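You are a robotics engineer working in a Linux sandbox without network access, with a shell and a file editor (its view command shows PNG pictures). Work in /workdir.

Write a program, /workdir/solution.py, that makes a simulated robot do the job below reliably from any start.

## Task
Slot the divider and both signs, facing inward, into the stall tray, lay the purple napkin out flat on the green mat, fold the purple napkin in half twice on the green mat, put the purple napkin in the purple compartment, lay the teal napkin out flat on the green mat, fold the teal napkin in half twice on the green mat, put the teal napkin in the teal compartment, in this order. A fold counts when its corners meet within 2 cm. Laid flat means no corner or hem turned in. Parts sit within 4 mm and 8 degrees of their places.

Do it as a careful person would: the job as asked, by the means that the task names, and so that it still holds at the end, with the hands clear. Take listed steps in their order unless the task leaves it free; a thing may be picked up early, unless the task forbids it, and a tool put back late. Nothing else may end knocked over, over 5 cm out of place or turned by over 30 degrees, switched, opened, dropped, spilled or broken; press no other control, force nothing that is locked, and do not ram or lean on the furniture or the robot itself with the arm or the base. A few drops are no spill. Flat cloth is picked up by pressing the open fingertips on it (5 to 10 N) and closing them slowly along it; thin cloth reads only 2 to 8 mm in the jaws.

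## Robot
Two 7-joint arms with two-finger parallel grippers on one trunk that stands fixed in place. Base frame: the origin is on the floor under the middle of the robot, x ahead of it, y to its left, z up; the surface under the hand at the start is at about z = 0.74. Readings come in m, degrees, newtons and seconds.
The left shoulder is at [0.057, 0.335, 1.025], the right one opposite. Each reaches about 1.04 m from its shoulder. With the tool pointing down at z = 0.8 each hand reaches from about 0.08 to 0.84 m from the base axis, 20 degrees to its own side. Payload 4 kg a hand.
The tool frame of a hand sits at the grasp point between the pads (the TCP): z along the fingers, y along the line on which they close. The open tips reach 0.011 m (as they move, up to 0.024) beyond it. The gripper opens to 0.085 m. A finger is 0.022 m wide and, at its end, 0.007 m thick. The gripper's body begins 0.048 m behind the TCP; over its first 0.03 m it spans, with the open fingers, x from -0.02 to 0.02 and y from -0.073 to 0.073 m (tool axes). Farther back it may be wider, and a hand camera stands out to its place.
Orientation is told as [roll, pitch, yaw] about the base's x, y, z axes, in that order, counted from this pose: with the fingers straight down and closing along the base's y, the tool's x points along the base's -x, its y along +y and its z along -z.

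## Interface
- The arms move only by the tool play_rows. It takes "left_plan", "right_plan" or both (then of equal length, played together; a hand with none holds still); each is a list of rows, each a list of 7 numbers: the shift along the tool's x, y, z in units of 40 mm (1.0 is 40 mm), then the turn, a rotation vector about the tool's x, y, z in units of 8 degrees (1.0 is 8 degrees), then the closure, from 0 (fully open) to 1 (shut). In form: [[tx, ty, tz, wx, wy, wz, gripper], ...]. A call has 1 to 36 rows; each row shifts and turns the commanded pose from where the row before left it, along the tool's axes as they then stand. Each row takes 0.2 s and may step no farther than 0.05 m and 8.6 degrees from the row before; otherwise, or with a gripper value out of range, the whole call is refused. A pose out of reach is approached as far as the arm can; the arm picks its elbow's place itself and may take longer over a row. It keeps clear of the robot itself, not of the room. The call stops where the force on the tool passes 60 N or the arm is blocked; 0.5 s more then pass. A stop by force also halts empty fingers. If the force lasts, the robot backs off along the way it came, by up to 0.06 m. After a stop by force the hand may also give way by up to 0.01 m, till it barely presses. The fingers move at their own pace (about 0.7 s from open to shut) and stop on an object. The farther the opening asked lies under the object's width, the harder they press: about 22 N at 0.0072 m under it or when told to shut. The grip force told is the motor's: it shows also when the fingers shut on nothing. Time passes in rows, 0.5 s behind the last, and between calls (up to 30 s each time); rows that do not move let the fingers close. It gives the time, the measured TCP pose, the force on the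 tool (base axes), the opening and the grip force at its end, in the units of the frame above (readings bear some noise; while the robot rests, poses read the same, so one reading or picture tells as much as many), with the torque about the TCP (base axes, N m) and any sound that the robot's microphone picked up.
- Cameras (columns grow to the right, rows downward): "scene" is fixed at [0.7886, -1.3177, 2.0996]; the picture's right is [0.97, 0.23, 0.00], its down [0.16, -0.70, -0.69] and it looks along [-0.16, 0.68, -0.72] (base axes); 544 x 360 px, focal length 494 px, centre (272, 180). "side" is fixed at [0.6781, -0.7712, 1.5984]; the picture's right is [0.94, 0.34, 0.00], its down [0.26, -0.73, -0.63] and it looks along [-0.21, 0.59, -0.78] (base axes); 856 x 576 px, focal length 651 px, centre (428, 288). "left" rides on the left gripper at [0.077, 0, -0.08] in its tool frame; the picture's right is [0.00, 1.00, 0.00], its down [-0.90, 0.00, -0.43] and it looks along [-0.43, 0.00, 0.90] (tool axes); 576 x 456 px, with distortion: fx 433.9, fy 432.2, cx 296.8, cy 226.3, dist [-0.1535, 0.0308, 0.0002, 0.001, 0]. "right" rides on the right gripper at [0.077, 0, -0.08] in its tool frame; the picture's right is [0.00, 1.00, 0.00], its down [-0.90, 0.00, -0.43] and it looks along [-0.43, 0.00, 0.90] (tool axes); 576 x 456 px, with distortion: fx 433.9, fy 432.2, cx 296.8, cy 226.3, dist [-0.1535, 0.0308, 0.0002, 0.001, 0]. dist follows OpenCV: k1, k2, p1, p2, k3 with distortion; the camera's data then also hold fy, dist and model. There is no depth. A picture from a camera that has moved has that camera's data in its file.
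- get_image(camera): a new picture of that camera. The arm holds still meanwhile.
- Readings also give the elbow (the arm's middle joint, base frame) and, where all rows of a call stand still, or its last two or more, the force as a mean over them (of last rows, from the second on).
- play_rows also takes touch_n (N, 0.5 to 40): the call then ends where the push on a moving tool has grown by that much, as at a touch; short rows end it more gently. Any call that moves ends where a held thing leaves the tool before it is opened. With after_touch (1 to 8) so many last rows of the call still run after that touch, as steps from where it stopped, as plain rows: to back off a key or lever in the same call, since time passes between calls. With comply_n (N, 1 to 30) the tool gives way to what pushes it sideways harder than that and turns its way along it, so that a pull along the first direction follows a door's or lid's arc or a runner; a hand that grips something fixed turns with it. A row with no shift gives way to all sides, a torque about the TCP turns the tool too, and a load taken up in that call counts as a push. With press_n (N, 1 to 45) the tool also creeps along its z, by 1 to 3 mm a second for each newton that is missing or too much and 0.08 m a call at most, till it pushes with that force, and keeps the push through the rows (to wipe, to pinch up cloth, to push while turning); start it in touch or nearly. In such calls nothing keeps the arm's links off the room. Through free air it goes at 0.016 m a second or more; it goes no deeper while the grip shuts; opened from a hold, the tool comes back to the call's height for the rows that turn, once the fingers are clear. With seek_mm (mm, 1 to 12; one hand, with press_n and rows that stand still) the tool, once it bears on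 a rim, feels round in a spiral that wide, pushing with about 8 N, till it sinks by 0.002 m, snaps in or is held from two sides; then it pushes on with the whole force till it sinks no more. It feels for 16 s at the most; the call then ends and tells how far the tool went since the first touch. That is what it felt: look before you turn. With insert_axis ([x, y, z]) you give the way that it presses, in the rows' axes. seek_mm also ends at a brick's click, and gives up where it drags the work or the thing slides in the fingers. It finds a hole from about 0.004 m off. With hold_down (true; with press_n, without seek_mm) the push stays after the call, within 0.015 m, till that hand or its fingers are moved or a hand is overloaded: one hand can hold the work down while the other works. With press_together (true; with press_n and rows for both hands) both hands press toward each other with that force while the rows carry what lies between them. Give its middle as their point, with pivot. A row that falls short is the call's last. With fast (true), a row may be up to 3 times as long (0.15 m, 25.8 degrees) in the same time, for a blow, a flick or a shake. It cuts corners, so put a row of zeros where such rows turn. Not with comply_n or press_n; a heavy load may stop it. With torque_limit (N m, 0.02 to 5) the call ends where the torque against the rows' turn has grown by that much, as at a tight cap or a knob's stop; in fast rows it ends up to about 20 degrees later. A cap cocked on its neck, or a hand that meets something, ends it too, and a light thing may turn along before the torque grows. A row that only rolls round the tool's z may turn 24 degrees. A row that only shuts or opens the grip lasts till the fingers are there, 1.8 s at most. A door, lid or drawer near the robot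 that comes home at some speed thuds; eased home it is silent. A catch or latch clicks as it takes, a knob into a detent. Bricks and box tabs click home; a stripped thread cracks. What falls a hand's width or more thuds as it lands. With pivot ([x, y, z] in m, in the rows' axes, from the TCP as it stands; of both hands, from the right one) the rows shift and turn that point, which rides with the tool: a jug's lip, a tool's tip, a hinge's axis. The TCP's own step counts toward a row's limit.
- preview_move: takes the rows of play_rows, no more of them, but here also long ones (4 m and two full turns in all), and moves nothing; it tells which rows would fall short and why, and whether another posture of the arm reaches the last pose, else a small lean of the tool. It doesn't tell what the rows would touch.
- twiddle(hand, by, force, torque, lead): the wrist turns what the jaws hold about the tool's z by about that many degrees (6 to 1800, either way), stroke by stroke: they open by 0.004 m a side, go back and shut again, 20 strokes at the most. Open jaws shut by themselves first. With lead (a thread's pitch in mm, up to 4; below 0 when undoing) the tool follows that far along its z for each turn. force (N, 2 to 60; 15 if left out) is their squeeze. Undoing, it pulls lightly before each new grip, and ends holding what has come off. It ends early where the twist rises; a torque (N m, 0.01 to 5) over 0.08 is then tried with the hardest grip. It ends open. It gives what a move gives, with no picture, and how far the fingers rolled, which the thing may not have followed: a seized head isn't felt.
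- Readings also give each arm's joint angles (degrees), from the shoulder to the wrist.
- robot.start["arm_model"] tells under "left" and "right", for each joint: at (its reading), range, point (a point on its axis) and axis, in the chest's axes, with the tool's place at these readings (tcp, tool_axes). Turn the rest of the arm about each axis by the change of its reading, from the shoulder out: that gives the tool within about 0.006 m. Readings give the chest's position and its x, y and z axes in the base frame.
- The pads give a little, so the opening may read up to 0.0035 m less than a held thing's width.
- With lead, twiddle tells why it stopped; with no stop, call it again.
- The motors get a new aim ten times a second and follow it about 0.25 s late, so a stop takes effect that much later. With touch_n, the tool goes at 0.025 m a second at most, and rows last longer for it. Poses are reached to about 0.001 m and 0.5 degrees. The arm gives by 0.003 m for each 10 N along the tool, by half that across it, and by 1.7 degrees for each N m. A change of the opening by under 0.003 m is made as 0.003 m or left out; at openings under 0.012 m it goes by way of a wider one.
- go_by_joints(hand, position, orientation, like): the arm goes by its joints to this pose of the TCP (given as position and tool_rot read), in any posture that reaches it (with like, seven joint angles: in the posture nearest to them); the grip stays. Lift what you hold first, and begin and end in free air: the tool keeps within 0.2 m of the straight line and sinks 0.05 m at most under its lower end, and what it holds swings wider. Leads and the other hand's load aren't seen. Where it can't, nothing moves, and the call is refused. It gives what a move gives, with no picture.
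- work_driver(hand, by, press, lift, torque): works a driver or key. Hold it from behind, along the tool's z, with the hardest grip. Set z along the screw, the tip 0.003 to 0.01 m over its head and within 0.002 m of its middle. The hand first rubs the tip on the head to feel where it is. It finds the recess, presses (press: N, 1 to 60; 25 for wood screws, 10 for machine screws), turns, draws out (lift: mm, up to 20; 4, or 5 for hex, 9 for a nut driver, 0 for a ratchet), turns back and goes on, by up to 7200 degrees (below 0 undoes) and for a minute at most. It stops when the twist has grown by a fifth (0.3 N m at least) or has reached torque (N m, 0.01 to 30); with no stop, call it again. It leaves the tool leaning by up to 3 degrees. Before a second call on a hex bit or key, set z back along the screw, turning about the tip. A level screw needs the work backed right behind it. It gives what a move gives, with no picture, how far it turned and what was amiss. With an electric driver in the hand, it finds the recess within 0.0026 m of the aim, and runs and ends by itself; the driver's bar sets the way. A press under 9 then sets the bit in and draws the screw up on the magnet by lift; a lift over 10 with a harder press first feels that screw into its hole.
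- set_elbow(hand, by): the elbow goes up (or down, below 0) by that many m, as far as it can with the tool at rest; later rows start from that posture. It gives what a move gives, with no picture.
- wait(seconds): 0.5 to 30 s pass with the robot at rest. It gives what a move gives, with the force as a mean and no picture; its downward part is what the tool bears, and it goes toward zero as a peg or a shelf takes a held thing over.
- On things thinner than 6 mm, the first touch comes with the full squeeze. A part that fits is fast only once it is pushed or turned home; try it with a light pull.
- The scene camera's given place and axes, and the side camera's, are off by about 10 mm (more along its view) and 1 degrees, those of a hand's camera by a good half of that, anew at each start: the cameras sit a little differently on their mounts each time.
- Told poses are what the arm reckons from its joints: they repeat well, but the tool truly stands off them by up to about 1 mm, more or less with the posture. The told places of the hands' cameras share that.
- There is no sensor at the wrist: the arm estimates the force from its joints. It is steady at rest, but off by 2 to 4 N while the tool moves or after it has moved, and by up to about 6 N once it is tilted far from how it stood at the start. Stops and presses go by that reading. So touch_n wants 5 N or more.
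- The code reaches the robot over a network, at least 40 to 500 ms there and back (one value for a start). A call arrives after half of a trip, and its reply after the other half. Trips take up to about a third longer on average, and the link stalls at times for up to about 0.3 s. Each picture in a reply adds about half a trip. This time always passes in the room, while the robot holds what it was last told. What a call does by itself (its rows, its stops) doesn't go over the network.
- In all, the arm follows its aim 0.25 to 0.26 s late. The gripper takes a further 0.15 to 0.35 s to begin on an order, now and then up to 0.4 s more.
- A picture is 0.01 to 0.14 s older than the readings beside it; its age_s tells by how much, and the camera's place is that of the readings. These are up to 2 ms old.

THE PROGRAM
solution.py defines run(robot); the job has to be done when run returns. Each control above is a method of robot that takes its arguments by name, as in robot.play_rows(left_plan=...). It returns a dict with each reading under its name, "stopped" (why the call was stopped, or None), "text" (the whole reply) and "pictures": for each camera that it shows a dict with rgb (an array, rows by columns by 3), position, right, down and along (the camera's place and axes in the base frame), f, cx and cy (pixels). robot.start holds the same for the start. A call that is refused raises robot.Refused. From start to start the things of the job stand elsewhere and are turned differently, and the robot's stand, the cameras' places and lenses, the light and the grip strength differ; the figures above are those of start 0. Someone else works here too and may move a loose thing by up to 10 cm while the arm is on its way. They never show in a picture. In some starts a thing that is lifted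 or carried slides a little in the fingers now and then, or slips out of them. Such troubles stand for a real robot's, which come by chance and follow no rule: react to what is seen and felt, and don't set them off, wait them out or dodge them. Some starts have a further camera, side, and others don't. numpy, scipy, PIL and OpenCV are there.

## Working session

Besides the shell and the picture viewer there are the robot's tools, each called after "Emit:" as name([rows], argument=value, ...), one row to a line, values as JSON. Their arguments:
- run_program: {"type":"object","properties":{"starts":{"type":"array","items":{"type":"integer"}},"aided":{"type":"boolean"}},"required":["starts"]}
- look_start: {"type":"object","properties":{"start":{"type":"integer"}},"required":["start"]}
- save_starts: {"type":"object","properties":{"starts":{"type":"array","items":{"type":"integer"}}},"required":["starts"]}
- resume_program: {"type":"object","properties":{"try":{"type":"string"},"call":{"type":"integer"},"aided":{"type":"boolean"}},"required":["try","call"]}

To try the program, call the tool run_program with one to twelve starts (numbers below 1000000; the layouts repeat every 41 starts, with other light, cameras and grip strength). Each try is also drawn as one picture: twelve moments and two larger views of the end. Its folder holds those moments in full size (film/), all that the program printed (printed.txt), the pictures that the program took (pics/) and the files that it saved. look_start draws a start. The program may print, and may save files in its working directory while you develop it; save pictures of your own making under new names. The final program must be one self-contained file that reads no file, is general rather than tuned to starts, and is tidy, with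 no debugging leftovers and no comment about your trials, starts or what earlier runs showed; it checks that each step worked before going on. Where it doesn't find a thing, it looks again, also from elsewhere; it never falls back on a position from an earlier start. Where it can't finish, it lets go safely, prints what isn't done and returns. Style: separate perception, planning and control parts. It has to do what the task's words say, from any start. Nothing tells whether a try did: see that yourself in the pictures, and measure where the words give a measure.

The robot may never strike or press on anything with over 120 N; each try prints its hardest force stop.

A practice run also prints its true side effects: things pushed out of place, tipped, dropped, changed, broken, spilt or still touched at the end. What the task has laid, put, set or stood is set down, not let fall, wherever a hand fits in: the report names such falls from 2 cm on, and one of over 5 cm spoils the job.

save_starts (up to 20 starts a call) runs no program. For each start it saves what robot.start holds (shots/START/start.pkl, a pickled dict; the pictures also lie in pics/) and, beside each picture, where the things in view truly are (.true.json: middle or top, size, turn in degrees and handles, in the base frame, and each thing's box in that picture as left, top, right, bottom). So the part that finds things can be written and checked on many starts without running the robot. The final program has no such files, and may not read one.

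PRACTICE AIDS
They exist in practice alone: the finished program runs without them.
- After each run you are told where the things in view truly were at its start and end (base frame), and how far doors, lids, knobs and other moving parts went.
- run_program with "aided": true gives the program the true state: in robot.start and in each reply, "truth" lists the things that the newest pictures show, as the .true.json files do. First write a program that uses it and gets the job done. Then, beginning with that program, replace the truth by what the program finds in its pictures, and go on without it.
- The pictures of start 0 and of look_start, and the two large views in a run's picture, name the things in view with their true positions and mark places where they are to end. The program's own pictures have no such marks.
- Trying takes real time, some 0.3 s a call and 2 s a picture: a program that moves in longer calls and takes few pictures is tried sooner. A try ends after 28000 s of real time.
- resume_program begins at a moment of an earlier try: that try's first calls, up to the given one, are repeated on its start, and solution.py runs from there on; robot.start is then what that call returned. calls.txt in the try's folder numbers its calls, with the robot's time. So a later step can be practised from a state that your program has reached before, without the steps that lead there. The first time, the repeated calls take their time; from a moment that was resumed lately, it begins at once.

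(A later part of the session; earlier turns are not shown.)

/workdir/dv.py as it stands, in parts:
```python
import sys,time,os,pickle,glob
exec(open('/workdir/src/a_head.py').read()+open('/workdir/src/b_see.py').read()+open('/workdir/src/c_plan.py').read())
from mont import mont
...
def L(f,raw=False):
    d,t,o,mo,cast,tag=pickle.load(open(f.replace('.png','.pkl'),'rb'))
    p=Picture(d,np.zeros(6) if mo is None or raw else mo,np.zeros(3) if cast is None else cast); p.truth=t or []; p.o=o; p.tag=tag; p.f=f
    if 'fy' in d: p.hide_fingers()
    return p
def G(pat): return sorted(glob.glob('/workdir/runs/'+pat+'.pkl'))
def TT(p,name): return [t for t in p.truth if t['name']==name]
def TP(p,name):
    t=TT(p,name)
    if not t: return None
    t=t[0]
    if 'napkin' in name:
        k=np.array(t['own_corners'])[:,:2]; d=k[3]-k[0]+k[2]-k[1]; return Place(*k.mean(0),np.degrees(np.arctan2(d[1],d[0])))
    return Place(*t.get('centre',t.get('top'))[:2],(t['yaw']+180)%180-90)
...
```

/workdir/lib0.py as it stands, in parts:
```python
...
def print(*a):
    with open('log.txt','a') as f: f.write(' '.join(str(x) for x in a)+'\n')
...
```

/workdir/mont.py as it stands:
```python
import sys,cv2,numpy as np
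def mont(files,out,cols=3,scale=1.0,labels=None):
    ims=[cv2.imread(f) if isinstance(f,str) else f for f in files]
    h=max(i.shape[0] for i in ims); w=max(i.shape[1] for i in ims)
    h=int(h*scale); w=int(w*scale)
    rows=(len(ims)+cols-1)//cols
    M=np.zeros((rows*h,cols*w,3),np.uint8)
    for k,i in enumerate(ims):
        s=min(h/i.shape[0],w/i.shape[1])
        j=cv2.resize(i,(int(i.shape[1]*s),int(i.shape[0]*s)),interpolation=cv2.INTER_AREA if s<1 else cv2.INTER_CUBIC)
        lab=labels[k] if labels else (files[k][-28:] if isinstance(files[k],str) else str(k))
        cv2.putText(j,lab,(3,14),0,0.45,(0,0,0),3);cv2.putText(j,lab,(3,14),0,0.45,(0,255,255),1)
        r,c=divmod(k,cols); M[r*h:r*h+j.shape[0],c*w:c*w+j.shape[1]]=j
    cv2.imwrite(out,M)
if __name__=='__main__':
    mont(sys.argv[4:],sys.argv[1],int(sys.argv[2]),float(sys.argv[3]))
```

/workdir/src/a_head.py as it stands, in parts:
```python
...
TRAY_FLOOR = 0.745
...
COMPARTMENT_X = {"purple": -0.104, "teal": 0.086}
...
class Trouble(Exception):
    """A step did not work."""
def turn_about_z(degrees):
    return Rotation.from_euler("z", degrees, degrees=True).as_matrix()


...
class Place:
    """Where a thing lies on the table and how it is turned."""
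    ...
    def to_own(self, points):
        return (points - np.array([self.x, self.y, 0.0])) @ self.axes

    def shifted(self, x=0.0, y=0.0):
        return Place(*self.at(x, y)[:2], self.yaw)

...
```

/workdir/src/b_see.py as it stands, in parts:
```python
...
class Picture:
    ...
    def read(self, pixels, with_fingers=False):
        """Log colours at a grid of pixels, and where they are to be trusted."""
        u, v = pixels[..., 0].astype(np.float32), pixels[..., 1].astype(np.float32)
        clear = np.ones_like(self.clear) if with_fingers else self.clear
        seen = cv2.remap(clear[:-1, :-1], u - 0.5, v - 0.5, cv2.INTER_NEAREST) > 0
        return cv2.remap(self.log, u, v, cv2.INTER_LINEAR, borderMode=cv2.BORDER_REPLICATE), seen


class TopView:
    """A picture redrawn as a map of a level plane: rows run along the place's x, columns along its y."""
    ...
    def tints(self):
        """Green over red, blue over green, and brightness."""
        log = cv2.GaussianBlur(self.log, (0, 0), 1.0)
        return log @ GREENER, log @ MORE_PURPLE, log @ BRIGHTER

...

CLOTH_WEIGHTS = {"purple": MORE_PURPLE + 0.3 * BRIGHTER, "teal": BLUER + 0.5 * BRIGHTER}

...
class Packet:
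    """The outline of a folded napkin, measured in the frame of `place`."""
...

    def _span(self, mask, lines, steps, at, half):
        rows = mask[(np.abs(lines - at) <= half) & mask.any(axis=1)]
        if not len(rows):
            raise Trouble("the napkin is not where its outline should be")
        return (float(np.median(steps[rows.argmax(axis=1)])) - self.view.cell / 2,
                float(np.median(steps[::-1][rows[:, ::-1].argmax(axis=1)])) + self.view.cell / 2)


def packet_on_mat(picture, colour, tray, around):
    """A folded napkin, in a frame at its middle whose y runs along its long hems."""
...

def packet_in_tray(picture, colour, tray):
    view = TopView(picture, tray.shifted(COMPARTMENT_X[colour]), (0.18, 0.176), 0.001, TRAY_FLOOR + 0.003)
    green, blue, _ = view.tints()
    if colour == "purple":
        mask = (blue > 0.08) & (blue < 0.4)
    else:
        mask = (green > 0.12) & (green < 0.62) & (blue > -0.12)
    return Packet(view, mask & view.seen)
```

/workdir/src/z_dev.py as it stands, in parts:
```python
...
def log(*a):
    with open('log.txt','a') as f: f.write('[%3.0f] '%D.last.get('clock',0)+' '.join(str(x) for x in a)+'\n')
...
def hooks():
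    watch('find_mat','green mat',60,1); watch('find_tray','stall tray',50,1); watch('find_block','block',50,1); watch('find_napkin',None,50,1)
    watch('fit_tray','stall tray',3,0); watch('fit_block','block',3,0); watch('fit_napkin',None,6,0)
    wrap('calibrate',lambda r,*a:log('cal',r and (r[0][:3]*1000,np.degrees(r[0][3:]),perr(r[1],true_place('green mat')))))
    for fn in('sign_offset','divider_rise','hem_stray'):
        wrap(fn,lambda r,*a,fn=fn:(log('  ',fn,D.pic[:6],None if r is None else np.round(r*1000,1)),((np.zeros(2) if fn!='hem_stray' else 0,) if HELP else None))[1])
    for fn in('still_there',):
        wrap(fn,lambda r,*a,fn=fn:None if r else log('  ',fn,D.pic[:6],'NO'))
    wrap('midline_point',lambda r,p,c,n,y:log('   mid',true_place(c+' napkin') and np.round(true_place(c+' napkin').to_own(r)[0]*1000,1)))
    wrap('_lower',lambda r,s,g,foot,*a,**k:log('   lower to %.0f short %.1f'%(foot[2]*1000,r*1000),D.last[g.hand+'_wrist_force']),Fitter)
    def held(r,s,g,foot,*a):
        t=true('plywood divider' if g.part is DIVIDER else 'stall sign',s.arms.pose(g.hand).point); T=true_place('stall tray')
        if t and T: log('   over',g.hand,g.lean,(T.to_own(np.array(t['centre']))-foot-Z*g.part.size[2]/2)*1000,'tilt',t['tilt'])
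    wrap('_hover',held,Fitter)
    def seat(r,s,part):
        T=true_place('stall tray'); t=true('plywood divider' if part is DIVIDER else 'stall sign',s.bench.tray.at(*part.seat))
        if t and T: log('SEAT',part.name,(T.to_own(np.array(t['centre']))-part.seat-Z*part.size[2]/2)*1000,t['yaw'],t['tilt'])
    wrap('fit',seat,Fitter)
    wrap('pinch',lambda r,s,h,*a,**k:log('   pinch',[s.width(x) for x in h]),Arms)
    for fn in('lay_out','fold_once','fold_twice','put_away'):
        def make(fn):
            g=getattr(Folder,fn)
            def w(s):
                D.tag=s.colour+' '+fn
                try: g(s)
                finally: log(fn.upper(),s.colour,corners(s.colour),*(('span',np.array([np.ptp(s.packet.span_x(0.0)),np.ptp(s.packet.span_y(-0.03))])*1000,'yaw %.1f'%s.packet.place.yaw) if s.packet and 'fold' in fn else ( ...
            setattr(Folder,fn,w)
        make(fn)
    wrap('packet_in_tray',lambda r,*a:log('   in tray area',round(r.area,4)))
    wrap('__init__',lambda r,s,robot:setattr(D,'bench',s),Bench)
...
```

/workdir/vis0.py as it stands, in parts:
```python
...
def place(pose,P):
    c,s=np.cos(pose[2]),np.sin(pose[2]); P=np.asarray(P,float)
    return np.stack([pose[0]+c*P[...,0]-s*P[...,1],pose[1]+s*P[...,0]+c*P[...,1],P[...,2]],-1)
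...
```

```bash
cd /workdir && python - <<'E'
import re
s=open('src/b_see.py').read()
i=s.index('def packet_in_tray')
s=s[:i]+'''def packet_in_tray(picture, colour, tray):
    """A folded napkin on felt of its own hue, from which it differs by being paler."""
    view = TopView(picture, tray.shifted(COMPARTMENT_X[colour]), (0.184, 0.184), 0.001, TRAY_FLOOR + 0.002)
    green, blue, bright = view.tints()
    tint = blue if colour == "purple" else green
    dyed = view.seen & (tint > DYED_TINT[colour])
    if dyed.sum() < 0.3 * dyed.size:
        raise Trouble(f"the {colour} compartment is not to be seen")
    paleness = bright - 3 * tint
    level = np.mean(np.percentile(paleness[dyed], (12, 75)))
    return Packet(view, dyed & (paleness > level))
'''
s=s.replace('''CLOTH_WEIGHTS = {''','''DYED_TINT = {"purple": 0.16, "teal": 0.33}
CLOTH_WEIGHTS = {''')
s=s.replace('''    def _span(self''','''    def corner_tips(self):
        """The two outermost of the loose corners, which fan out to either side of the packet's diagonal."""
        points = self.view.points[self.mask]
        ways = (self.place.axes @ turn_about_z(side * 28) @ OPEN_CORNER for side in (-1, 1))
        return np.array([points[np.argsort(points @ way)[-3:]].mean(axis=0) for way in ways])

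    def _span(self''')
s=s.replace('''DYED_TINT =''','''OPEN_CORNER = (Y - X) / np.sqrt(2)
DYED_TINT =''')
open('src/b_see.py','w').write(s)
E
cat > t_pk.py <<'E'
from dv import *
def gap(k): return np.linalg.norm(k[:,None]-k[None],axis=2).max()
U=np.array([1,1,0])/2**.5; ims=[]
for kind,fs in (('tray',G('0[23]*/*ri_put_away*')+G('033*/*gather')),('mat',G('0[23]*/*ri_look_at_packet'))):
    R=[]
    for f in fs:
        p=L(f); c=p.tag.split()[0]; tray=TP(p,'stall tray') or Place(0,-2); t=TT(p,c+' napkin')
        if not t: continue
        k=np.array(t[0]['own_corners'])
        if gap(k)>0.06: continue
        try: pk=packet_in_tray(p,c,tray) if kind=='tray' else packet_on_mat(p,c,tray,Place(*(k.mean(0)[:2]+[0.06,-0.06])))
        except Trouble as e: print(f,e); continue
        tips=pk.corner_tips(); u=k@U; 
        r=[np.linalg.norm(tips[0]-tips[1]),gap(k),tips.mean(0)@U-(u.max()+u.min())/2,tips.mean(0)@OPEN_CORNER-(k@OPEN_CORNER).mean(),tips.mean(0)@OPEN_CORNER-(k@OPEN_CORNER).min()]
        R.append(np.array(r)*1000)
        if (abs(r[2])>0.006 or abs(r[0]-r[1])>0.012) and len(ims)<24:
            v=pk.view; im=np.clip(np.exp(v.log[...,::-1])-15,0,255).astype(np.uint8); im=cv2.resize(im,None,fx=3,fy=3)
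            def px(q): o=v.place.to_own(q); return int((o[1]-v.ys[0])*3000+1),int((o[0]-v.xs[0])*3000+1)
            cv2.drawContours(im,[q*3+1 for q in cv2.findContours(pk.mask.astype(np.uint8),0,1)[0]],0,(0,255,255),1)
            for q in k: cv2.circle(im,px(q),3,(0,0,255),-1)
            for q in tips: cv2.circle(im,px(q),5,(255,0,0),2)
            a,b=px(k.mean(0)); im=cv2.copyMakeBorder(im,150,150,150,150,0)[b+40:b+300,a+10:a+270].copy(); cv2.putText(im,f[14:26]+' %d/%d'%(r[0]*1000,r[1]*1000),(2,12),0,0.45,(255,255,255)); ims.append(im)
    R=np.array(R); print(kind,len(R),'mean',R.mean(0),'sd',R.std(0),'p2/98',np.percentile(R[:,2:],[2,98],axis=0))
    for lo,hi in((0,10),(10,15),(15,20),(20,25),(25,35),(35,60)):
        m=(R[:,1]>=lo)&(R[:,1]<hi); print('  true',lo,hi,m.sum(),'seen',np.percentile(R[m,0],[0,10,50,90,100]))
ims+=[ims[0]*0]*(-len(ims)%6); cv2.imwrite('v/a.png',np.vstack([np.hstack(ims[i:i+6]) for i in range(0,len(ims),6)]))
E
python t_pk.py
```

```text
tray 177 mean [  8.2  22.5  -5.3 -16.4 -10.9] sd [21.9 12.  11.8  9.1 11.7] p2/98 [[-22.  -31.6 -23.2]
 [ 26.    9.2  23.8]]
  true 0 10 21 seen [1.4 1.4 2.1 3.8 7.8]
  true 10 15 43 seen [ 1.4  1.4  2.4  3.6 29.2]
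  true 15 20 24 seen [ 1.4  1.4  2.8  4.3 94.8]
  true 20 25 24 seen [ 1.4  1.4  2.4  3.5 13.1]
  true 25 35 38 seen [  1.4   1.4   2.4   3.1 102.5]
  true 35 60 27 seen [  1.4   2.6   3.3 101.3 141.9]
mat 215 mean [14.  18.1 -0.1  1.5  6.3] sd [10.2 11.   3.8  3.8  7.1] p2/98 [[-10.   -2.7  -1.2]
 [  9.1  15.   28.6]]
  true 0 10 49 seen [ 2.4  3.5  6.7 10.8 12.3]
  true 10 15 59 seen [ 1.4  4.  10.4 15.8 17.7]
  true 15 20 41 seen [ 2.4  5.  17.8 21.1 22.8]
  true 20 25 23 seen [ 2.8  4.5 20.6 24.2 26.2]
  true 25 35 22 seen [ 1.4  2.5 18.4 29.2 35. ]
  true 35 60 21 seen [ 2.4  5.2 36.4 50.2 57. ]
```

View /workdir/v/a.png

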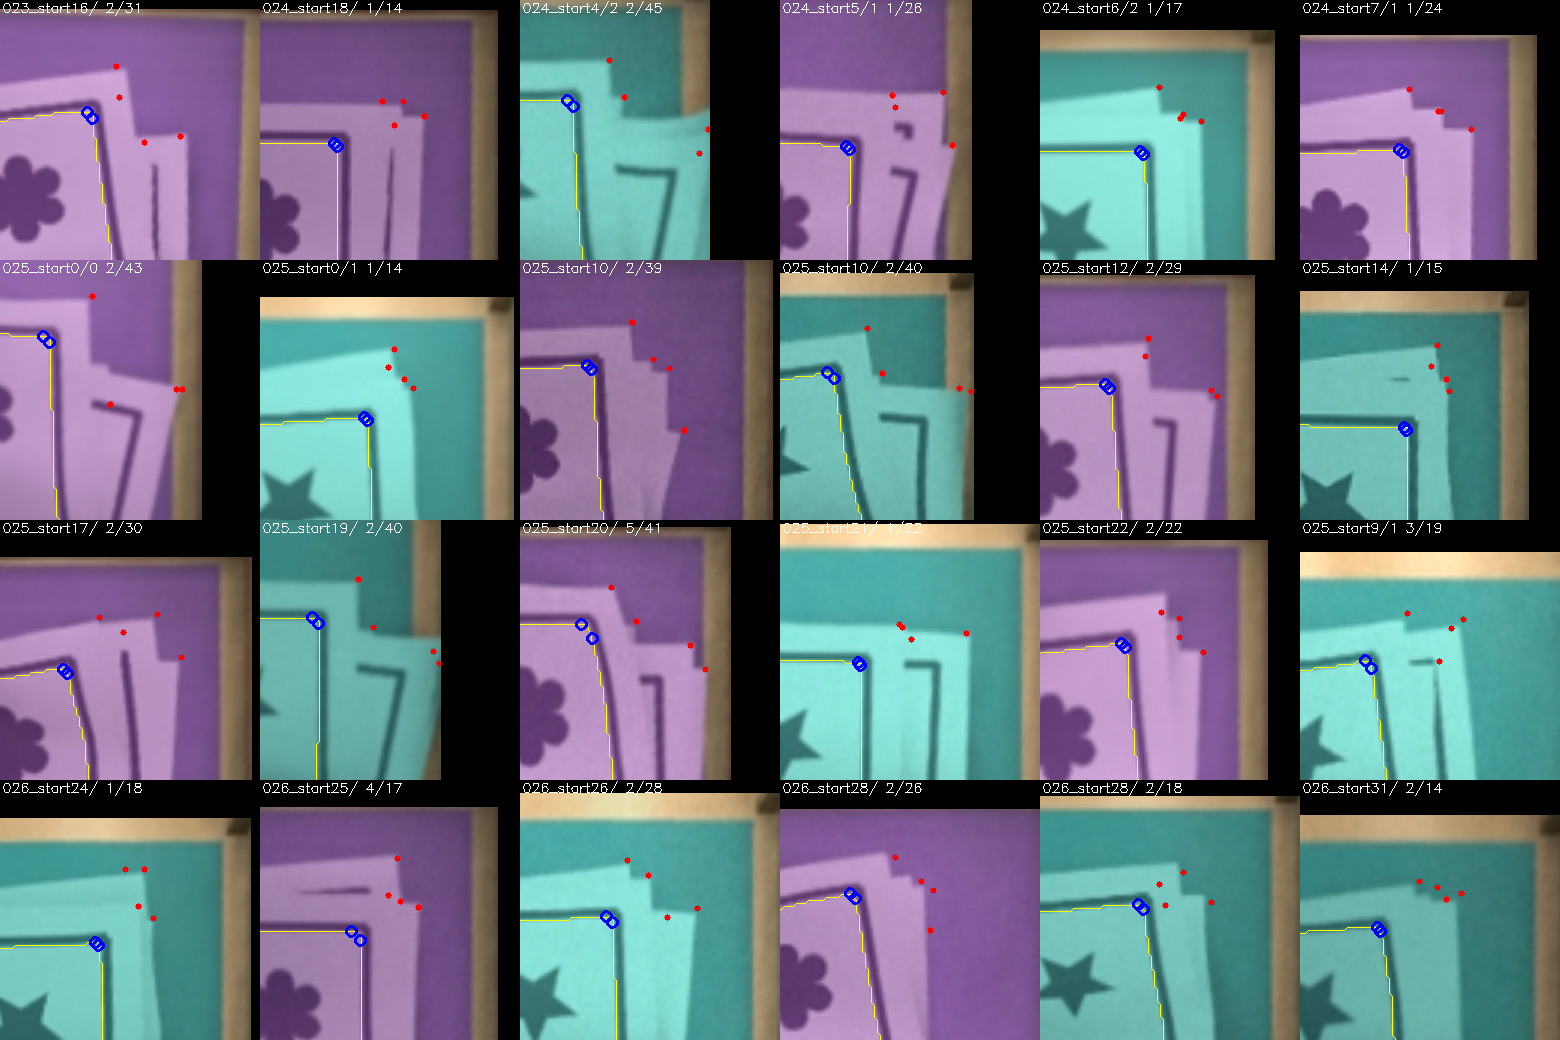

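```bash
cd /workdir && wc -l src/*.py && cat src/a_head.py src/b_see.py
```

```text
  106 src/a_head.py
  489 src/b_see.py
  203 src/c_plan.py
  151 src/d_control.py
  366 src/e_job.py
   92 src/z_dev.py
 1407 total
"""Fit out the stall tray, fold both napkins on the mat and put each in its compartment.

The file has four parts: perception (pictures to places), planning (places to tool
paths), control (tool paths to robot calls) and the job, which chains and checks them.
Lengths are in metres and angles in degrees, in the base frame unless said otherwise.
"""
from dataclasses import dataclass, replace
from functools import partial

import cv2
import numpy as np
from scipy.ndimage import gaussian_filter1d
from scipy.optimize import least_squares
from scipy.spatial.transform import Rotation

# ======================================================================================
# Shapes of the things and of the robot
# ======================================================================================

TABLE = 0.74
MAT_SIZE = (0.36, 0.44)
MAT_GRID = 0.05
NAPKIN = 0.28

# The tray's own x runs from the purple end to the sign rail.
TRAY_SIZE = (0.406, 0.196)
TRAY_INSIDE = (-0.197, 0.179, 0.092)
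TRAY_FLOOR = 0.745
TRAY_RIM = 0.774
FELT_SIZE = (0.1766, 0.168)
FELT_X = {"purple": -0.1062, "teal": 0.0888}
COMPARTMENT_X = {"purple": -0.104, "teal": 0.086}

# The block in which the parts stand at first; its own x runs from the signs to the divider.
BLOCK_SIZE = (0.076, 0.2)
BLOCK_TOP = 0.76


@dataclass(frozen=True)
class Part:
    """An upright board. Its size is thickness, length and height; places are those of its foot's middle."""
    name: str
    size: tuple
    stand: tuple
    seat: tuple

    @property
    def corners(self):
        return np.array([[x, y, z] for x in (-0.5, 0.5) for y in (-0.5, 0.5) for z in (0, 1)]) * self.size


DIVIDER = Part("divider", (0.004, 0.183, 0.044), (0.022, 0.0, 0.745), (-0.009, 0.0, TRAY_FLOOR))
SIGNS = tuple(Part(name, (0.002, 0.072, 0.06), (-0.022, y, 0.746), (0.194, y, 0.76))
              for name, y in (("first sign", -0.048), ("second sign", 0.048)))

HANDS = ("left", "right")
SIDE = {"left": 1, "right": -1}
FINGERS_DOWN = np.diag([-1.0, 1.0, -1.0])
FULL_OPENING = 0.085
FINGER_WIDTH = 0.022
FINGER_THICKNESS = 0.007
CAMERA_PLACE = np.array([0.077, 0.0, -0.08])
CAMERA_TILT = 25.5

X, Y, Z = np.eye(3)


class Trouble(Exception):
    """A step did not work."""


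def turn_about_z(degrees):
    return Rotation.from_euler("z", degrees, degrees=True).as_matrix()


def tip_reach(opening):
    """How far the fingertips reach beyond the TCP at this opening."""
    return 0.024 - 0.0125 * (opening / FULL_OPENING) ** 3


@dataclass(frozen=True)
class Place:
    """Where a thing lies on the table and how it is turned."""
    x: float
    y: float
    yaw: float = 0.0

    @property
    def axes(self):
        return turn_about_z(self.yaw)

    def at(self, x=0.0, y=0.0, z=TABLE):
        return self.to_base(np.array([x, y, z]))

    def to_base(self, points):
        return points @ self.axes.T + [self.x, self.y, 0.0]

    def to_own(self, points):
        return (points - np.array([self.x, self.y, 0.0])) @ self.axes

    def shifted(self, x=0.0, y=0.0):
        return Place(*self.at(x, y)[:2], self.yaw)

    def distance(self, other):
        return float(np.hypot(self.x - other.x, self.y - other.y))


# ======================================================================================
# Perception
# ======================================================================================

# Weights on log(R, G, B) that tell a surface from what lies around it.
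GREENER = np.array([-1.0, 1.0, 0.0])
BLUER = np.array([-1.0, 0.0, 1.0])
MORE_PURPLE = np.array([0.0, -1.0, 1.0])
LESS_GREEN = np.array([1.0, -2.0, 1.0])
BRIGHTER = np.ones(3) / 3
DARK_LEVEL = 15.0


class Picture:
    """One picture with the camera's projection, corrected by the camera's true seat on its mount."""

    def __init__(self, data, mount=np.zeros(6), cast=np.zeros(3)):
        self.rgb = np.asarray(data["rgb"], np.float32)
        self.log = (np.log(self.rgb + DARK_LEVEL) - cast).astype(np.float32)
        self.told_place = np.array(data["position"], float)
        self.told_axes = np.array([data["right"], data["down"], data["along"]], float).T
        self.focal = np.array([data["f"], data.get("fy", data["f"])], float)
        self.centre = np.array([data["cx"], data["cy"]], float)
        self.distortion = np.array(data.get("dist", np.zeros(5)), float)
        self.clear = np.ones(self.rgb.shape[:2], np.uint8)
        self.set_mount(mount)

    def set_mount(self, mount):
        self.place = self.told_place + self.told_axes @ mount[:3]
        self.axes = self.told_axes @ Rotation.from_rotvec(mount[3:]).as_matrix()

    def hide_fingers(self):
        """Leave out the dark shapes that reach in from the lower border of a hand's picture."""
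        value = cv2.GaussianBlur(self.rgb, (0, 0), 1.5).max(axis=2)
        half = len(value) // 2
        dark = (value < 0.42 * np.median(value[:half])).astype(np.uint8)
        dark[:half] = 0
        dark = cv2.morphologyEx(dark, cv2.MORPH_OPEN, np.ones((7, 7), np.uint8))
        _, labels = cv2.connectedComponents(dark)
        fingers = np.isin(labels, labels[-1][labels[-1] > 0]).astype(np.uint8)
        self.clear = 1 - cv2.dilate(fingers, np.ones((45, 71), np.uint8))

    def hide(self, points):
        """Leave out what a body with these corners covers."""
        hull = cv2.convexHull(self.project(points).astype(np.int32))
        cv2.fillConvexPoly(self.clear, hull, 0)
        cv2.polylines(self.clear, [hull], True, 0, 30)

    def from_tool(self, points):
        """Base-frame places of points that are given in the tool frame of this camera's hand."""
        sin, cos = np.sin(np.radians(CAMERA_TILT)), np.cos(np.radians(CAMERA_TILT))
        camera_axes = np.array([[0, 1, 0], [-cos, 0, -sin], [-sin, 0, cos]]).T
        return (points - CAMERA_PLACE) @ camera_axes @ self.told_axes.T + self.told_place

    def project(self, points):
        seen = (points - self.place) @ self.axes
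        depth = np.maximum(seen[..., 2], 1e-3)
        x, y = seen[..., 0] / depth, seen[..., 1] / depth
        r2 = np.minimum(x * x + y * y, 1.5)
        k1, k2, p1, p2, k3 = self.distortion
        gain = 1 + r2 * (k1 + r2 * (k2 + r2 * k3))
        bent = np.stack([x * gain + 2 * p1 * x * y + p2 * (r2 + 2 * x * x),
                         y * gain + p1 * (r2 + 2 * y * y) + 2 * p2 * x * y], axis=-1)
        return bent * self.focal + self.centre

    def read(self, pixels, with_fingers=False):
        """Log colours at a grid of pixels, and where they are to be trusted."""
        u, v = pixels[..., 0].astype(np.float32), pixels[..., 1].astype(np.float32)
        clear = np.ones_like(self.clear) if with_fingers else self.clear
        seen = cv2.remap(clear[:-1, :-1], u - 0.5, v - 0.5, cv2.INTER_NEAREST) > 0
        return cv2.remap(self.log, u, v, cv2.INTER_LINEAR, borderMode=cv2.BORDER_REPLICATE), seen


class TopView:
    """A picture redrawn as a map of a level plane: rows run along the place's x, columns along its y."""

    def __init__(self, picture, place, size, cell, z=TABLE):
        self.place, self.cell = place, cell
        self.xs, self.ys = (np.arange(-round(s / 2 / cell), round(s / 2 / cell) + 1) * cell for s in size)
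        x, y = np.meshgrid(self.xs, self.ys, indexing="ij")
        self.points = place.to_base(np.stack([x, y, np.full_like(x, z)], axis=-1))
        self.log, self.seen = picture.read(picture.project(self.points))

    def tints(self):
        """Green over red, blue over green, and brightness."""
        log = cv2.GaussianBlur(self.log, (0, 0), 1.0)
        return log @ GREENER, log @ MORE_PURPLE, log @ BRIGHTER

    def best_match(self, patches, yaws, rim=0.02):
        """Best place and its score (up to 1) for rectangles, each given as (mask, x offset, size)."""
        reach = max(abs(offset) + np.hypot(*size) / 2 for _, offset, size in patches) + 2 * rim
        steps = np.arange(-int(reach / self.cell), int(reach / self.cell) + 1) * self.cell
        grid = np.stack(np.meshgrid(steps, steps, indexing="ij"), axis=-1)
        best = (-np.inf, None)
        for yaw in yaws:
            own = grid @ turn_about_z(yaw)[:2, :2]
            score = 0
            for mask, offset, size in patches:
                beyond = np.max(np.abs(own - [offset, 0]) - np.array(size) / 2, axis=-1)
                inside = np.clip(0.5 - beyond / self.cell, 0, 1)
                around = (beyond < rim) * (1 - inside)
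                kernel = (inside / inside.sum() - 0.5 * around / around.sum()).astype(np.float32)
                field = np.where(self.seen, mask, 0.4).astype(np.float32)
                score = score + cv2.filter2D(field, -1, kernel, borderType=cv2.BORDER_CONSTANT) / len(patches)
            i, j = np.unravel_index(np.argmax(score), score.shape)
            if score[i, j] > best[0]:
                best = (float(score[i, j]), Place(*self.points[i, j, :2], self.place.yaw + yaw))
        return best[1], best[0]


@dataclass
class Marks:
    """Points on the edges or drawn lines of a thing, in its own frame."""
    points: np.ndarray
    along: np.ndarray
    outward: np.ndarray
    weights: np.ndarray

    @staticmethod
    def line(start, end, outward, weights, spacing=0.008):
        start, end = np.array(start, float), np.array(end, float)
        length = np.linalg.norm(end - start)
        points = np.linspace(start, end, int(length / spacing) + 2)
        return Marks(points, *(np.tile(v, (len(points), 1)) for v in ((end - start) / length, outward, weights)))

    @staticmethod
    def outline(size, z, weights, x=0.0, margin=0.008, spacing=0.008):
        sides = []
        for outward, along, depth, length in ((X, Y, *size), (-X, Y, *size), (Y, X, *size[::-1]), (-Y, X, *size[::-1])):
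            middle, half = np.array([x, 0, z]) + outward * depth / 2, along * (length / 2 - margin)
            sides.append(Marks.line(middle - half, middle + half, outward, weights, spacing))
        return Marks.join(sides)

    @staticmethod
    def join(parts):
        return Marks(*(np.concatenate([getattr(p, name) for p in parts])
                       for name in ("points", "along", "outward", "weights")))

    def only(self, keep):
        return Marks(self.points[keep], self.along[keep], self.outward[keep], self.weights[keep])


@dataclass
class Sighting:
    """Where marks were found in a picture, and the direction across them there."""
    picture: Picture
    marks: Marks
    pixels: np.ndarray
    across: np.ndarray
    scale: np.ndarray

    def misfit(self, to_base):
        """Pixels by which the marks, so placed, lie outside of where they were found."""
        return np.sum((self.picture.project(to_base(self.marks.points)) - self.pixels) * self.across, axis=1)


def sight(picture, marks, to_base, reach, least=0.2, drawn=False, smear=3, with_fingers=False):
    """Search across each mark for the strongest colour step, or for a bright drawn line."""
    pixels = picture.project(to_base(marks.points))
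    along = picture.project(to_base(marks.points + 0.001 * marks.along)) - pixels
    along /= np.linalg.norm(along, axis=1, keepdims=True) + 1e-9
    across = along[:, ::-1] * [1, -1]
    scale = np.sum((picture.project(to_base(marks.points + 0.001 * marks.outward)) - pixels) * across, axis=1) / 0.001
    across, scale = across * np.sign(scale)[:, None], np.abs(scale)
    height, width = picture.clear.shape
    keep = np.all((pixels > -40) & (pixels < [width + 40, height + 40]), axis=1) & (scale > 100)
    marks, pixels, along, across, scale = marks.only(keep), pixels[keep], along[keep], across[keep], scale[keep]
    if not keep.any():
        return Sighting(picture, marks, pixels, across, scale)

    flank = 8
    steps = np.arange(-int(2 * reach * scale.max()) - flank - 2, int(2 * reach * scale.max()) + flank + 3) * 0.5
    line = pixels[:, None] + steps[None, :, None] * across[:, None]
    profile, seen = 0, True
    for shift in range(-smear, smear + 1):
        log, clear = picture.read(line + shift * along[:, None], with_fingers)
        profile, seen = profile + np.einsum("ijk,ik->ij", log, marks.weights) / (2 * smear + 1), seen & clear
    seen = cv2.erode(seen.astype(np.uint8), np.ones((1, 2 * flank + 1), np.uint8), borderValue=0) > 0
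    seen &= np.abs(steps) <= reach * scale[:, None] + 0.5
    response = -gaussian_filter1d(profile, 2.0, axis=1, order=2 if drawn else 1, mode="nearest")
    peak = np.clip(np.argmax(np.where(seen, response, -np.inf), axis=1), flank, len(steps) - flank - 1)
    rows = np.arange(len(peak))
    before, top, after = (response[rows, peak + k] for k in (-1, 0, 1))
    inner, outer = profile[rows, peak - flank + 2], profile[rows, peak + flank - 2]
    contrast = profile[rows, peak] - np.maximum(inner, outer) if drawn else inner - outer
    found = seen[rows, peak] & (top >= before) & (top >= after) & (contrast > least)
    offset = steps[peak] + 0.25 * (before - after) / np.minimum(before - 2 * top + after, -1e-9)
    return Sighting(picture, marks.only(found), (pixels + offset[:, None] * across)[found], across[found], scale[found])


def still_there(picture, marks, place):
    """Whether a thing's edges show where they were seen before."""
    _, in_view = picture.read(picture.project(place.to_base(marks.points))[None])
    return len(sight(picture, marks, place.to_base, 0.004).scale) >= 0.4 * in_view.sum()


def fit_place(picture, marks_at, guess, reaches, least=0.2):
    """Refine a place from edges. Gives it with the number of marks that bear it out both in x and in y."""
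    place = guess
    for reach in reaches:
        marks = marks_at(place)
        found = sight(picture, marks, place.to_base, reach, least)
        start = np.array([place.x, place.y, place.yaw])

        def misfit(v):
            return np.r_[found.misfit(Place(*v).to_base), (v - start) * [30, 30, 0.05]]

        fit = least_squares(misfit, start, loss="cauchy", f_scale=max(0.7, 250 * reach), x_scale=[0.001, 0.001, 0.5])
        place = Place(*fit.x)
    agree = np.abs(found.marks.outward[np.abs(fit.fun[:-3]) < 0.001 * found.scale]).sum(axis=0)
    return place, int(min(agree[:2]))


# ---- The mat, and the hand cameras' calibration on it --------------------------------

MAT_TINT = (0.34, -0.16)
MAT_EDGES = Marks.outline(MAT_SIZE, TABLE, BLUER)
MAT_LINES = Marks.join(
    [Marks.line([i * MAT_GRID, -0.175, TABLE], [i * MAT_GRID, 0.175, TABLE], X, BRIGHTER, 0.051) for i in range(-3, 4)]
    + [Marks.line([-0.125, j * MAT_GRID, TABLE], [0.125, j * MAT_GRID, TABLE], Y, BRIGHTER, 0.051) for j in range(-4, 5)])


def mat_mask(view):
    green, blue, _ = view.tints()
    return (green > 0.14) & (green < 0.55) & (blue < -0.02) & (blue < 0.1 - 0.4 * green)


def find_mat(picture, around, span):
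    view = TopView(picture, around, span, 0.005)
    mat, score = view.best_match([(mat_mask(view), 0.0, MAT_SIZE)], np.arange(-20, 21, 2))
    return mat if score > 0.4 else None


def colour_cast(picture, mat):
    """What has to come off this camera's log colours for the mat to show its usual tint."""
    view = TopView(picture, mat, (0.24, 0.24), 0.004)
    green, blue, _ = (np.median(tint[view.seen]) for tint in view.tints())
    return np.array([MAT_TINT[0] - green, 0.0, blue - MAT_TINT[1]])


def finger_marks(opening):
    """The outline of both open fingertips, in the tool frame."""
    tip, edge, lines = 0.0105, 0.0096, []
    for side in (-1, 1):
        pad = side * opening / 2
        lines += [Marks.line([edge, pad + side * 0.0025, tip], [edge, pad + side * 0.0045, tip], Z, -BRIGHTER, 0.0002),
                  Marks.line([-0.006, pad, tip], [0.006, pad, tip], -side * Y, -BRIGHTER, 0.002),
                  Marks.line([-edge, pad, tip - 0.02], [-edge, pad, tip - 0.005], -side * Y, -BRIGHTER, 0.002)]
    return Marks.join(lines)


DEBUG = {}


def calibrate(turned, close, mat, opening):
    """A hand camera's seat on its mount, and the mat's place.

    `turned` are pictures of the mat between which only the wrist has turned; `close` shows
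    the open fingers in front of the mat.
    """
    def mat_to_base(v):
        lean = Rotation.from_rotvec([v[9], v[10], 0]).as_matrix()
        return lambda points: Place(*v[6:9]).to_base((points - TABLE * Z) @ lean.T + TABLE * Z)

    prior = np.r_[np.zeros(6), mat.x, mat.y, mat.yaw, np.zeros(2)]
    doubt = np.array([0.01] * 3 + [0.02] * 3 + [1, 1, 100] + [0.001, 0.001])
    values = prior
    for reach in (0.045, 0.02, 0.008, 0.004, 0.003, 0.002):
        on_mat = [sight(p, MAT_EDGES, mat_to_base(values), reach, 0.35) for p in turned]
        on_tool = []
        if reach < 0.005:
            on_mat += [sight(p, MAT_LINES, mat_to_base(values), reach, 0.025, drawn=True, smear=20) for p in turned]
        if reach < 0.01:
            on_tool = [sight(close, finger_marks(opening), close.from_tool, 0.004, 0.2, with_fingers=True)]

        def misfit(v):
            for picture in turned + [close]:
                picture.set_mount(v[:6])
            return np.concatenate([s.misfit(mat_to_base(v)) for s in on_mat]
                                  + [s.misfit(close.from_tool) for s in on_tool] + [(v - prior) / doubt])

        values = least_squares(misfit, values, loss="cauchy", f_scale=max(0.6, 150 * reach),
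                               x_scale=np.minimum(doubt, [0.01] * 8 + [1] * 3)).x
    agree = np.abs(misfit(values)) < 1.0
    DEBUG.update(on_tool=on_tool, on_mat=on_mat, values=values, errors=np.abs(misfit(values)))
    if agree.sum() < max(250, 0.7 * len(agree)):
        return None
    return values[:6], Place(*values[6:9])


# ---- The tray and the block ----------------------------------------------------------

FELT_WEIGHTS = {"purple": MORE_PURPLE, "teal": BLUER}


def find_tray(picture, around, span):
    view = TopView(picture, around, span, 0.005, TRAY_FLOOR)
    green, blue, _ = view.tints()
    masks = {"purple": (blue > 0.12) & (green < 0), "teal": (green > 0.4) & (green + blue > 0.36)}
    tray, score = view.best_match([(masks[c], FELT_X[c], FELT_SIZE) for c in masks], np.arange(-30, 31, 3), rim=0.012)
    return tray if score > 0.4 else None


def felt_marks(picture, tray, divided):
    """The felts' outlines as this camera sees them: where a wall hides an edge, that wall's upper edge."""
    eye, parts = tray.to_own(picture.place), []
    near, far, side = TRAY_INSIDE
    for colour, x in FELT_X.items():
        marks = Marks.outline(FELT_SIZE, TRAY_FLOOR, FELT_WEIGHTS[colour], x, margin=0.012, spacing=0.005)
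        walls = [(-X, -near, TRAY_RIM), (X, far, TRAY_RIM), (Y, side, TRAY_RIM), (-Y, side, TRAY_RIM)]
        if divided:
            inward = X * np.sign(DIVIDER.seat[0] - x)
            walls.append((inward, inward @ DIVIDER.seat - DIVIDER.size[0] / 2, DIVIDER.seat[2] + DIVIDER.size[2]))
        keep = np.ones(len(marks.points), bool)
        for outward, distance, top in walls:
            crossing = marks.points + (eye - marks.points) * ((top - marks.points[:, 2:]) / (eye[2] - marks.points[:, 2:]))
            hidden = crossing @ outward - distance
            behind = (hidden > 0) & (marks.outward @ outward > 0.5)
            marks.points[behind] = (crossing - hidden[:, None] * outward)[behind]
            keep &= (hidden < -0.003) | (marks.outward @ outward > 0.5)
        parts.append(marks.only(keep))
    return Marks.join(parts)


def fit_tray(picture, guess, divided):
    tray, support = fit_place(picture, partial(felt_marks, picture, divided=divided), guess, (0.009, 0.004, 0.002), 0.35)
    return tray if support >= 12 else None


def find_block(picture, around, span):
    view = TopView(picture, around, span, 0.003, BLOCK_TOP)
    green, blue, _ = view.tints()
    brown = (green < -0.08) & (blue < -0.02) & (blue - green > -0.03)
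    block, score = view.best_match([(brown, 0.0, BLOCK_SIZE)], np.arange(-45, 46, 3), rim=0.015)
    return block if score > 0.5 else None


def block_marks(picture, block):
    """The block's outline against the table: its foot on the sides that face the camera, else its top."""
    marks = Marks.outline(BLOCK_SIZE, BLOCK_TOP, LESS_GREEN * 2.5, margin=0.004, spacing=0.003)
    facing = np.sum((block.to_own(picture.place) - marks.points) * marks.outward, axis=1) > 0
    marks.points[facing, 2] = TABLE
    return marks


def fit_block(picture, guess):
    block, support = fit_place(picture, partial(block_marks, picture), guess, (0.007, 0.004, 0.002))
    return block if support >= 15 else None


# ---- The divider and the signs -------------------------------------------------------

FLOWER_HEIGHT = 0.045


def sign_offset(picture, place, foot):
    """How far along and above this foot point a sign stands, by the flower on its -x face; None if none shows."""
    y, z = np.meshgrid(np.arange(-0.03, 0.03, 0.0005), np.arange(-0.025, 0.035, 0.0005))
    face = np.stack([np.full_like(y, -0.001), y, z + FLOWER_HEIGHT], axis=-1) + foot
    log, seen = picture.read(picture.project(place.to_base(face)))
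    flower = seen & (cv2.GaussianBlur(log @ MORE_PURPLE, (0, 0), 1.5) > 0.2)
    if not 400 < flower.sum() < 2000:
        return None
    return np.array([y[flower].mean(), z[flower].mean()])


def divider_rise(picture, tray):
    """How high the divider's ends stand over their places, by how much purple felt it hides from the teal side."""
    x, top, rises = DIVIDER.seat[0] - DIVIDER.size[0] / 2, DIVIDER.seat[2] + DIVIDER.size[2], []
    for side in (-1, 1):
        marks = Marks.line([x, side * 0.02, top], [x, side * 0.065, top], Z, -MORE_PURPLE, 0.003)
        edge = sight(picture, marks, tray.to_base, 0.05, 0.3)
        if len(edge.scale) < 5:
            return None
        rises.append(-np.median(edge.misfit(tray.to_base) / edge.scale))
    return np.array(rises)


# ---- The napkins ---------------------------------------------------------------------

OPEN_CORNER = (Y - X) / np.sqrt(2)
DYED_TINT = {"purple": 0.16, "teal": 0.33}
CLOTH_WEIGHTS = {"purple": MORE_PURPLE + 0.3 * BRIGHTER, "teal": BLUER + 0.5 * BRIGHTER}


def cloth_mask(view, colour, tray):
    """Where this napkin lies outside the tray, its print included."""
    green, blue, _ = view.tints()
    if colour == "purple":
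        mask = (blue > 0.08) & (green < 0.05)
    else:
        mask = (green > 0.12) & (blue + 0.3 * green > MAT_TINT[1] + 0.3 * MAT_TINT[0] + 0.075)
    in_tray = np.all(np.abs(tray.to_own(view.points)[..., :2]) < np.array(TRAY_SIZE) / 2 + 0.01, axis=-1)
    return mask & ~in_tray & view.seen


def find_napkin(picture, colour, tray, around, span):
    view = TopView(picture, around, span, 0.004)
    napkin, score = view.best_match([(cloth_mask(view, colour, tray), 0.0, (NAPKIN, NAPKIN))], np.arange(-44, 45, 2), 0.015)
    return napkin if score > 0.5 else None


def hem_marks(colour):
    return Marks.outline((NAPKIN, NAPKIN), TABLE, CLOTH_WEIGHTS[colour], spacing=0.005)


def fit_napkin(picture, guess, colour):
    napkin, support = fit_place(picture, lambda _: hem_marks(colour), guess, (0.008, 0.005, 0.004), 0.2)
    return napkin if support >= 15 else None


def hem_stray(picture, colour, napkin):
    """How far a napkin's hems stray from a flat square."""
    hems = sight(picture, hem_marks(colour), napkin.to_base, 0.03, 0.2)
    return float(np.percentile(np.abs(hems.misfit(napkin.to_base) / hems.scale), 90))


def midline_point(picture, colour, napkin, y):
    """The point halfway between the two hems, at this y of a flat napkin."""
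    middle = 0.0
    for side in (-1, 1):
        marks = Marks.line([side * NAPKIN / 2, y - 0.03, TABLE], [side * NAPKIN / 2, y + 0.015, TABLE], side * X,
                           CLOTH_WEIGHTS[colour], 0.003)
        hem = sight(picture, marks, napkin.to_base, 0.007, 0.2)
        if len(hem.scale) >= 5:
            middle -= side * np.median(hem.misfit(napkin.to_base) / hem.scale) / 2
    return napkin.at(middle, y)


class Packet:
    """The outline of a folded napkin, measured in the frame of `place`."""

    def __init__(self, view, mask):
        mask = cv2.morphologyEx(mask.astype(np.uint8), cv2.MORPH_OPEN, np.ones((5, 5), np.uint8))
        outlines, _ = cv2.findContours(mask, cv2.RETR_EXTERNAL, cv2.CHAIN_APPROX_NONE)
        if not outlines:
            raise Trouble("the napkin is not to be seen")
        self.mask = cv2.drawContours(np.zeros_like(mask), [max(outlines, key=cv2.contourArea)], 0, 1, -1) > 0
        self.view, self.place = view, view.place
        self.area = self.mask.sum() * view.cell ** 2
        self.whole = bool(view.seen[cv2.dilate(self.mask.astype(np.uint8), np.ones((5, 5), np.uint8)) > 0].all())
        self.middle = view.points[self.mask].mean(axis=0)

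    def span_x(self, y, half=0.012):
        """Near and far end of the cloth along the line at this y."""
        return self._span(self.mask.T, self.view.ys, self.view.xs, y, half)

    def span_y(self, x, half=0.012):
        return self._span(self.mask, self.view.xs, self.view.ys, x, half)

    def corner_tips(self):
        """The two outermost of the loose corners, which fan out to either side of the packet's diagonal."""
        points = self.view.points[self.mask]
        ways = (self.place.axes @ turn_about_z(side * 28) @ OPEN_CORNER for side in (-1, 1))
        return np.array([points[np.argsort(points @ way)[-3:]].mean(axis=0) for way in ways])

    def _span(self, mask, lines, steps, at, half):
        rows = mask[(np.abs(lines - at) <= half) & mask.any(axis=1)]
        if not len(rows):
            raise Trouble("the napkin is not where its outline should be")
        return (float(np.median(steps[rows.argmax(axis=1)])) - self.view.cell / 2,
                float(np.median(steps[::-1][rows[:, ::-1].argmax(axis=1)])) + self.view.cell / 2)


def packet_on_mat(picture, colour, tray, around):
    """A folded napkin, in a frame at its middle whose y runs along its long hems."""
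    def outline(place):
        view = TopView(picture, place, (0.36, 0.44), 0.001, TABLE + 0.001)
        return Packet(view, cloth_mask(view, colour, tray))

    packet = outline(around)
    packet = outline(Place(*packet.middle[:2], around.yaw))
    base = 0.32 * np.ptp(packet.span_y(0.0))
    slope = (packet.span_x(-base)[0] - packet.span_x(base)[0]) / (2 * base)
    return outline(Place(*packet.middle[:2], around.yaw + np.degrees(np.arctan(slope))))


def packet_in_tray(picture, colour, tray):
    """A folded napkin on felt of its own hue, from which it differs by being paler."""
    view = TopView(picture, tray.shifted(COMPARTMENT_X[colour]), (0.184, 0.184), 0.001, TRAY_FLOOR + 0.002)
    green, blue, bright = view.tints()
    tint = blue if colour == "purple" else green
    dyed = view.seen & (tint > DYED_TINT[colour])
    if dyed.sum() < 0.3 * dyed.size:
        raise Trouble(f"the {colour} compartment is not to be seen")
    paleness = bright - 3 * tint
    level = np.mean(np.percentile(paleness[dyed], (12, 75)))
    return Packet(view, dyed & (paleness > level))
```

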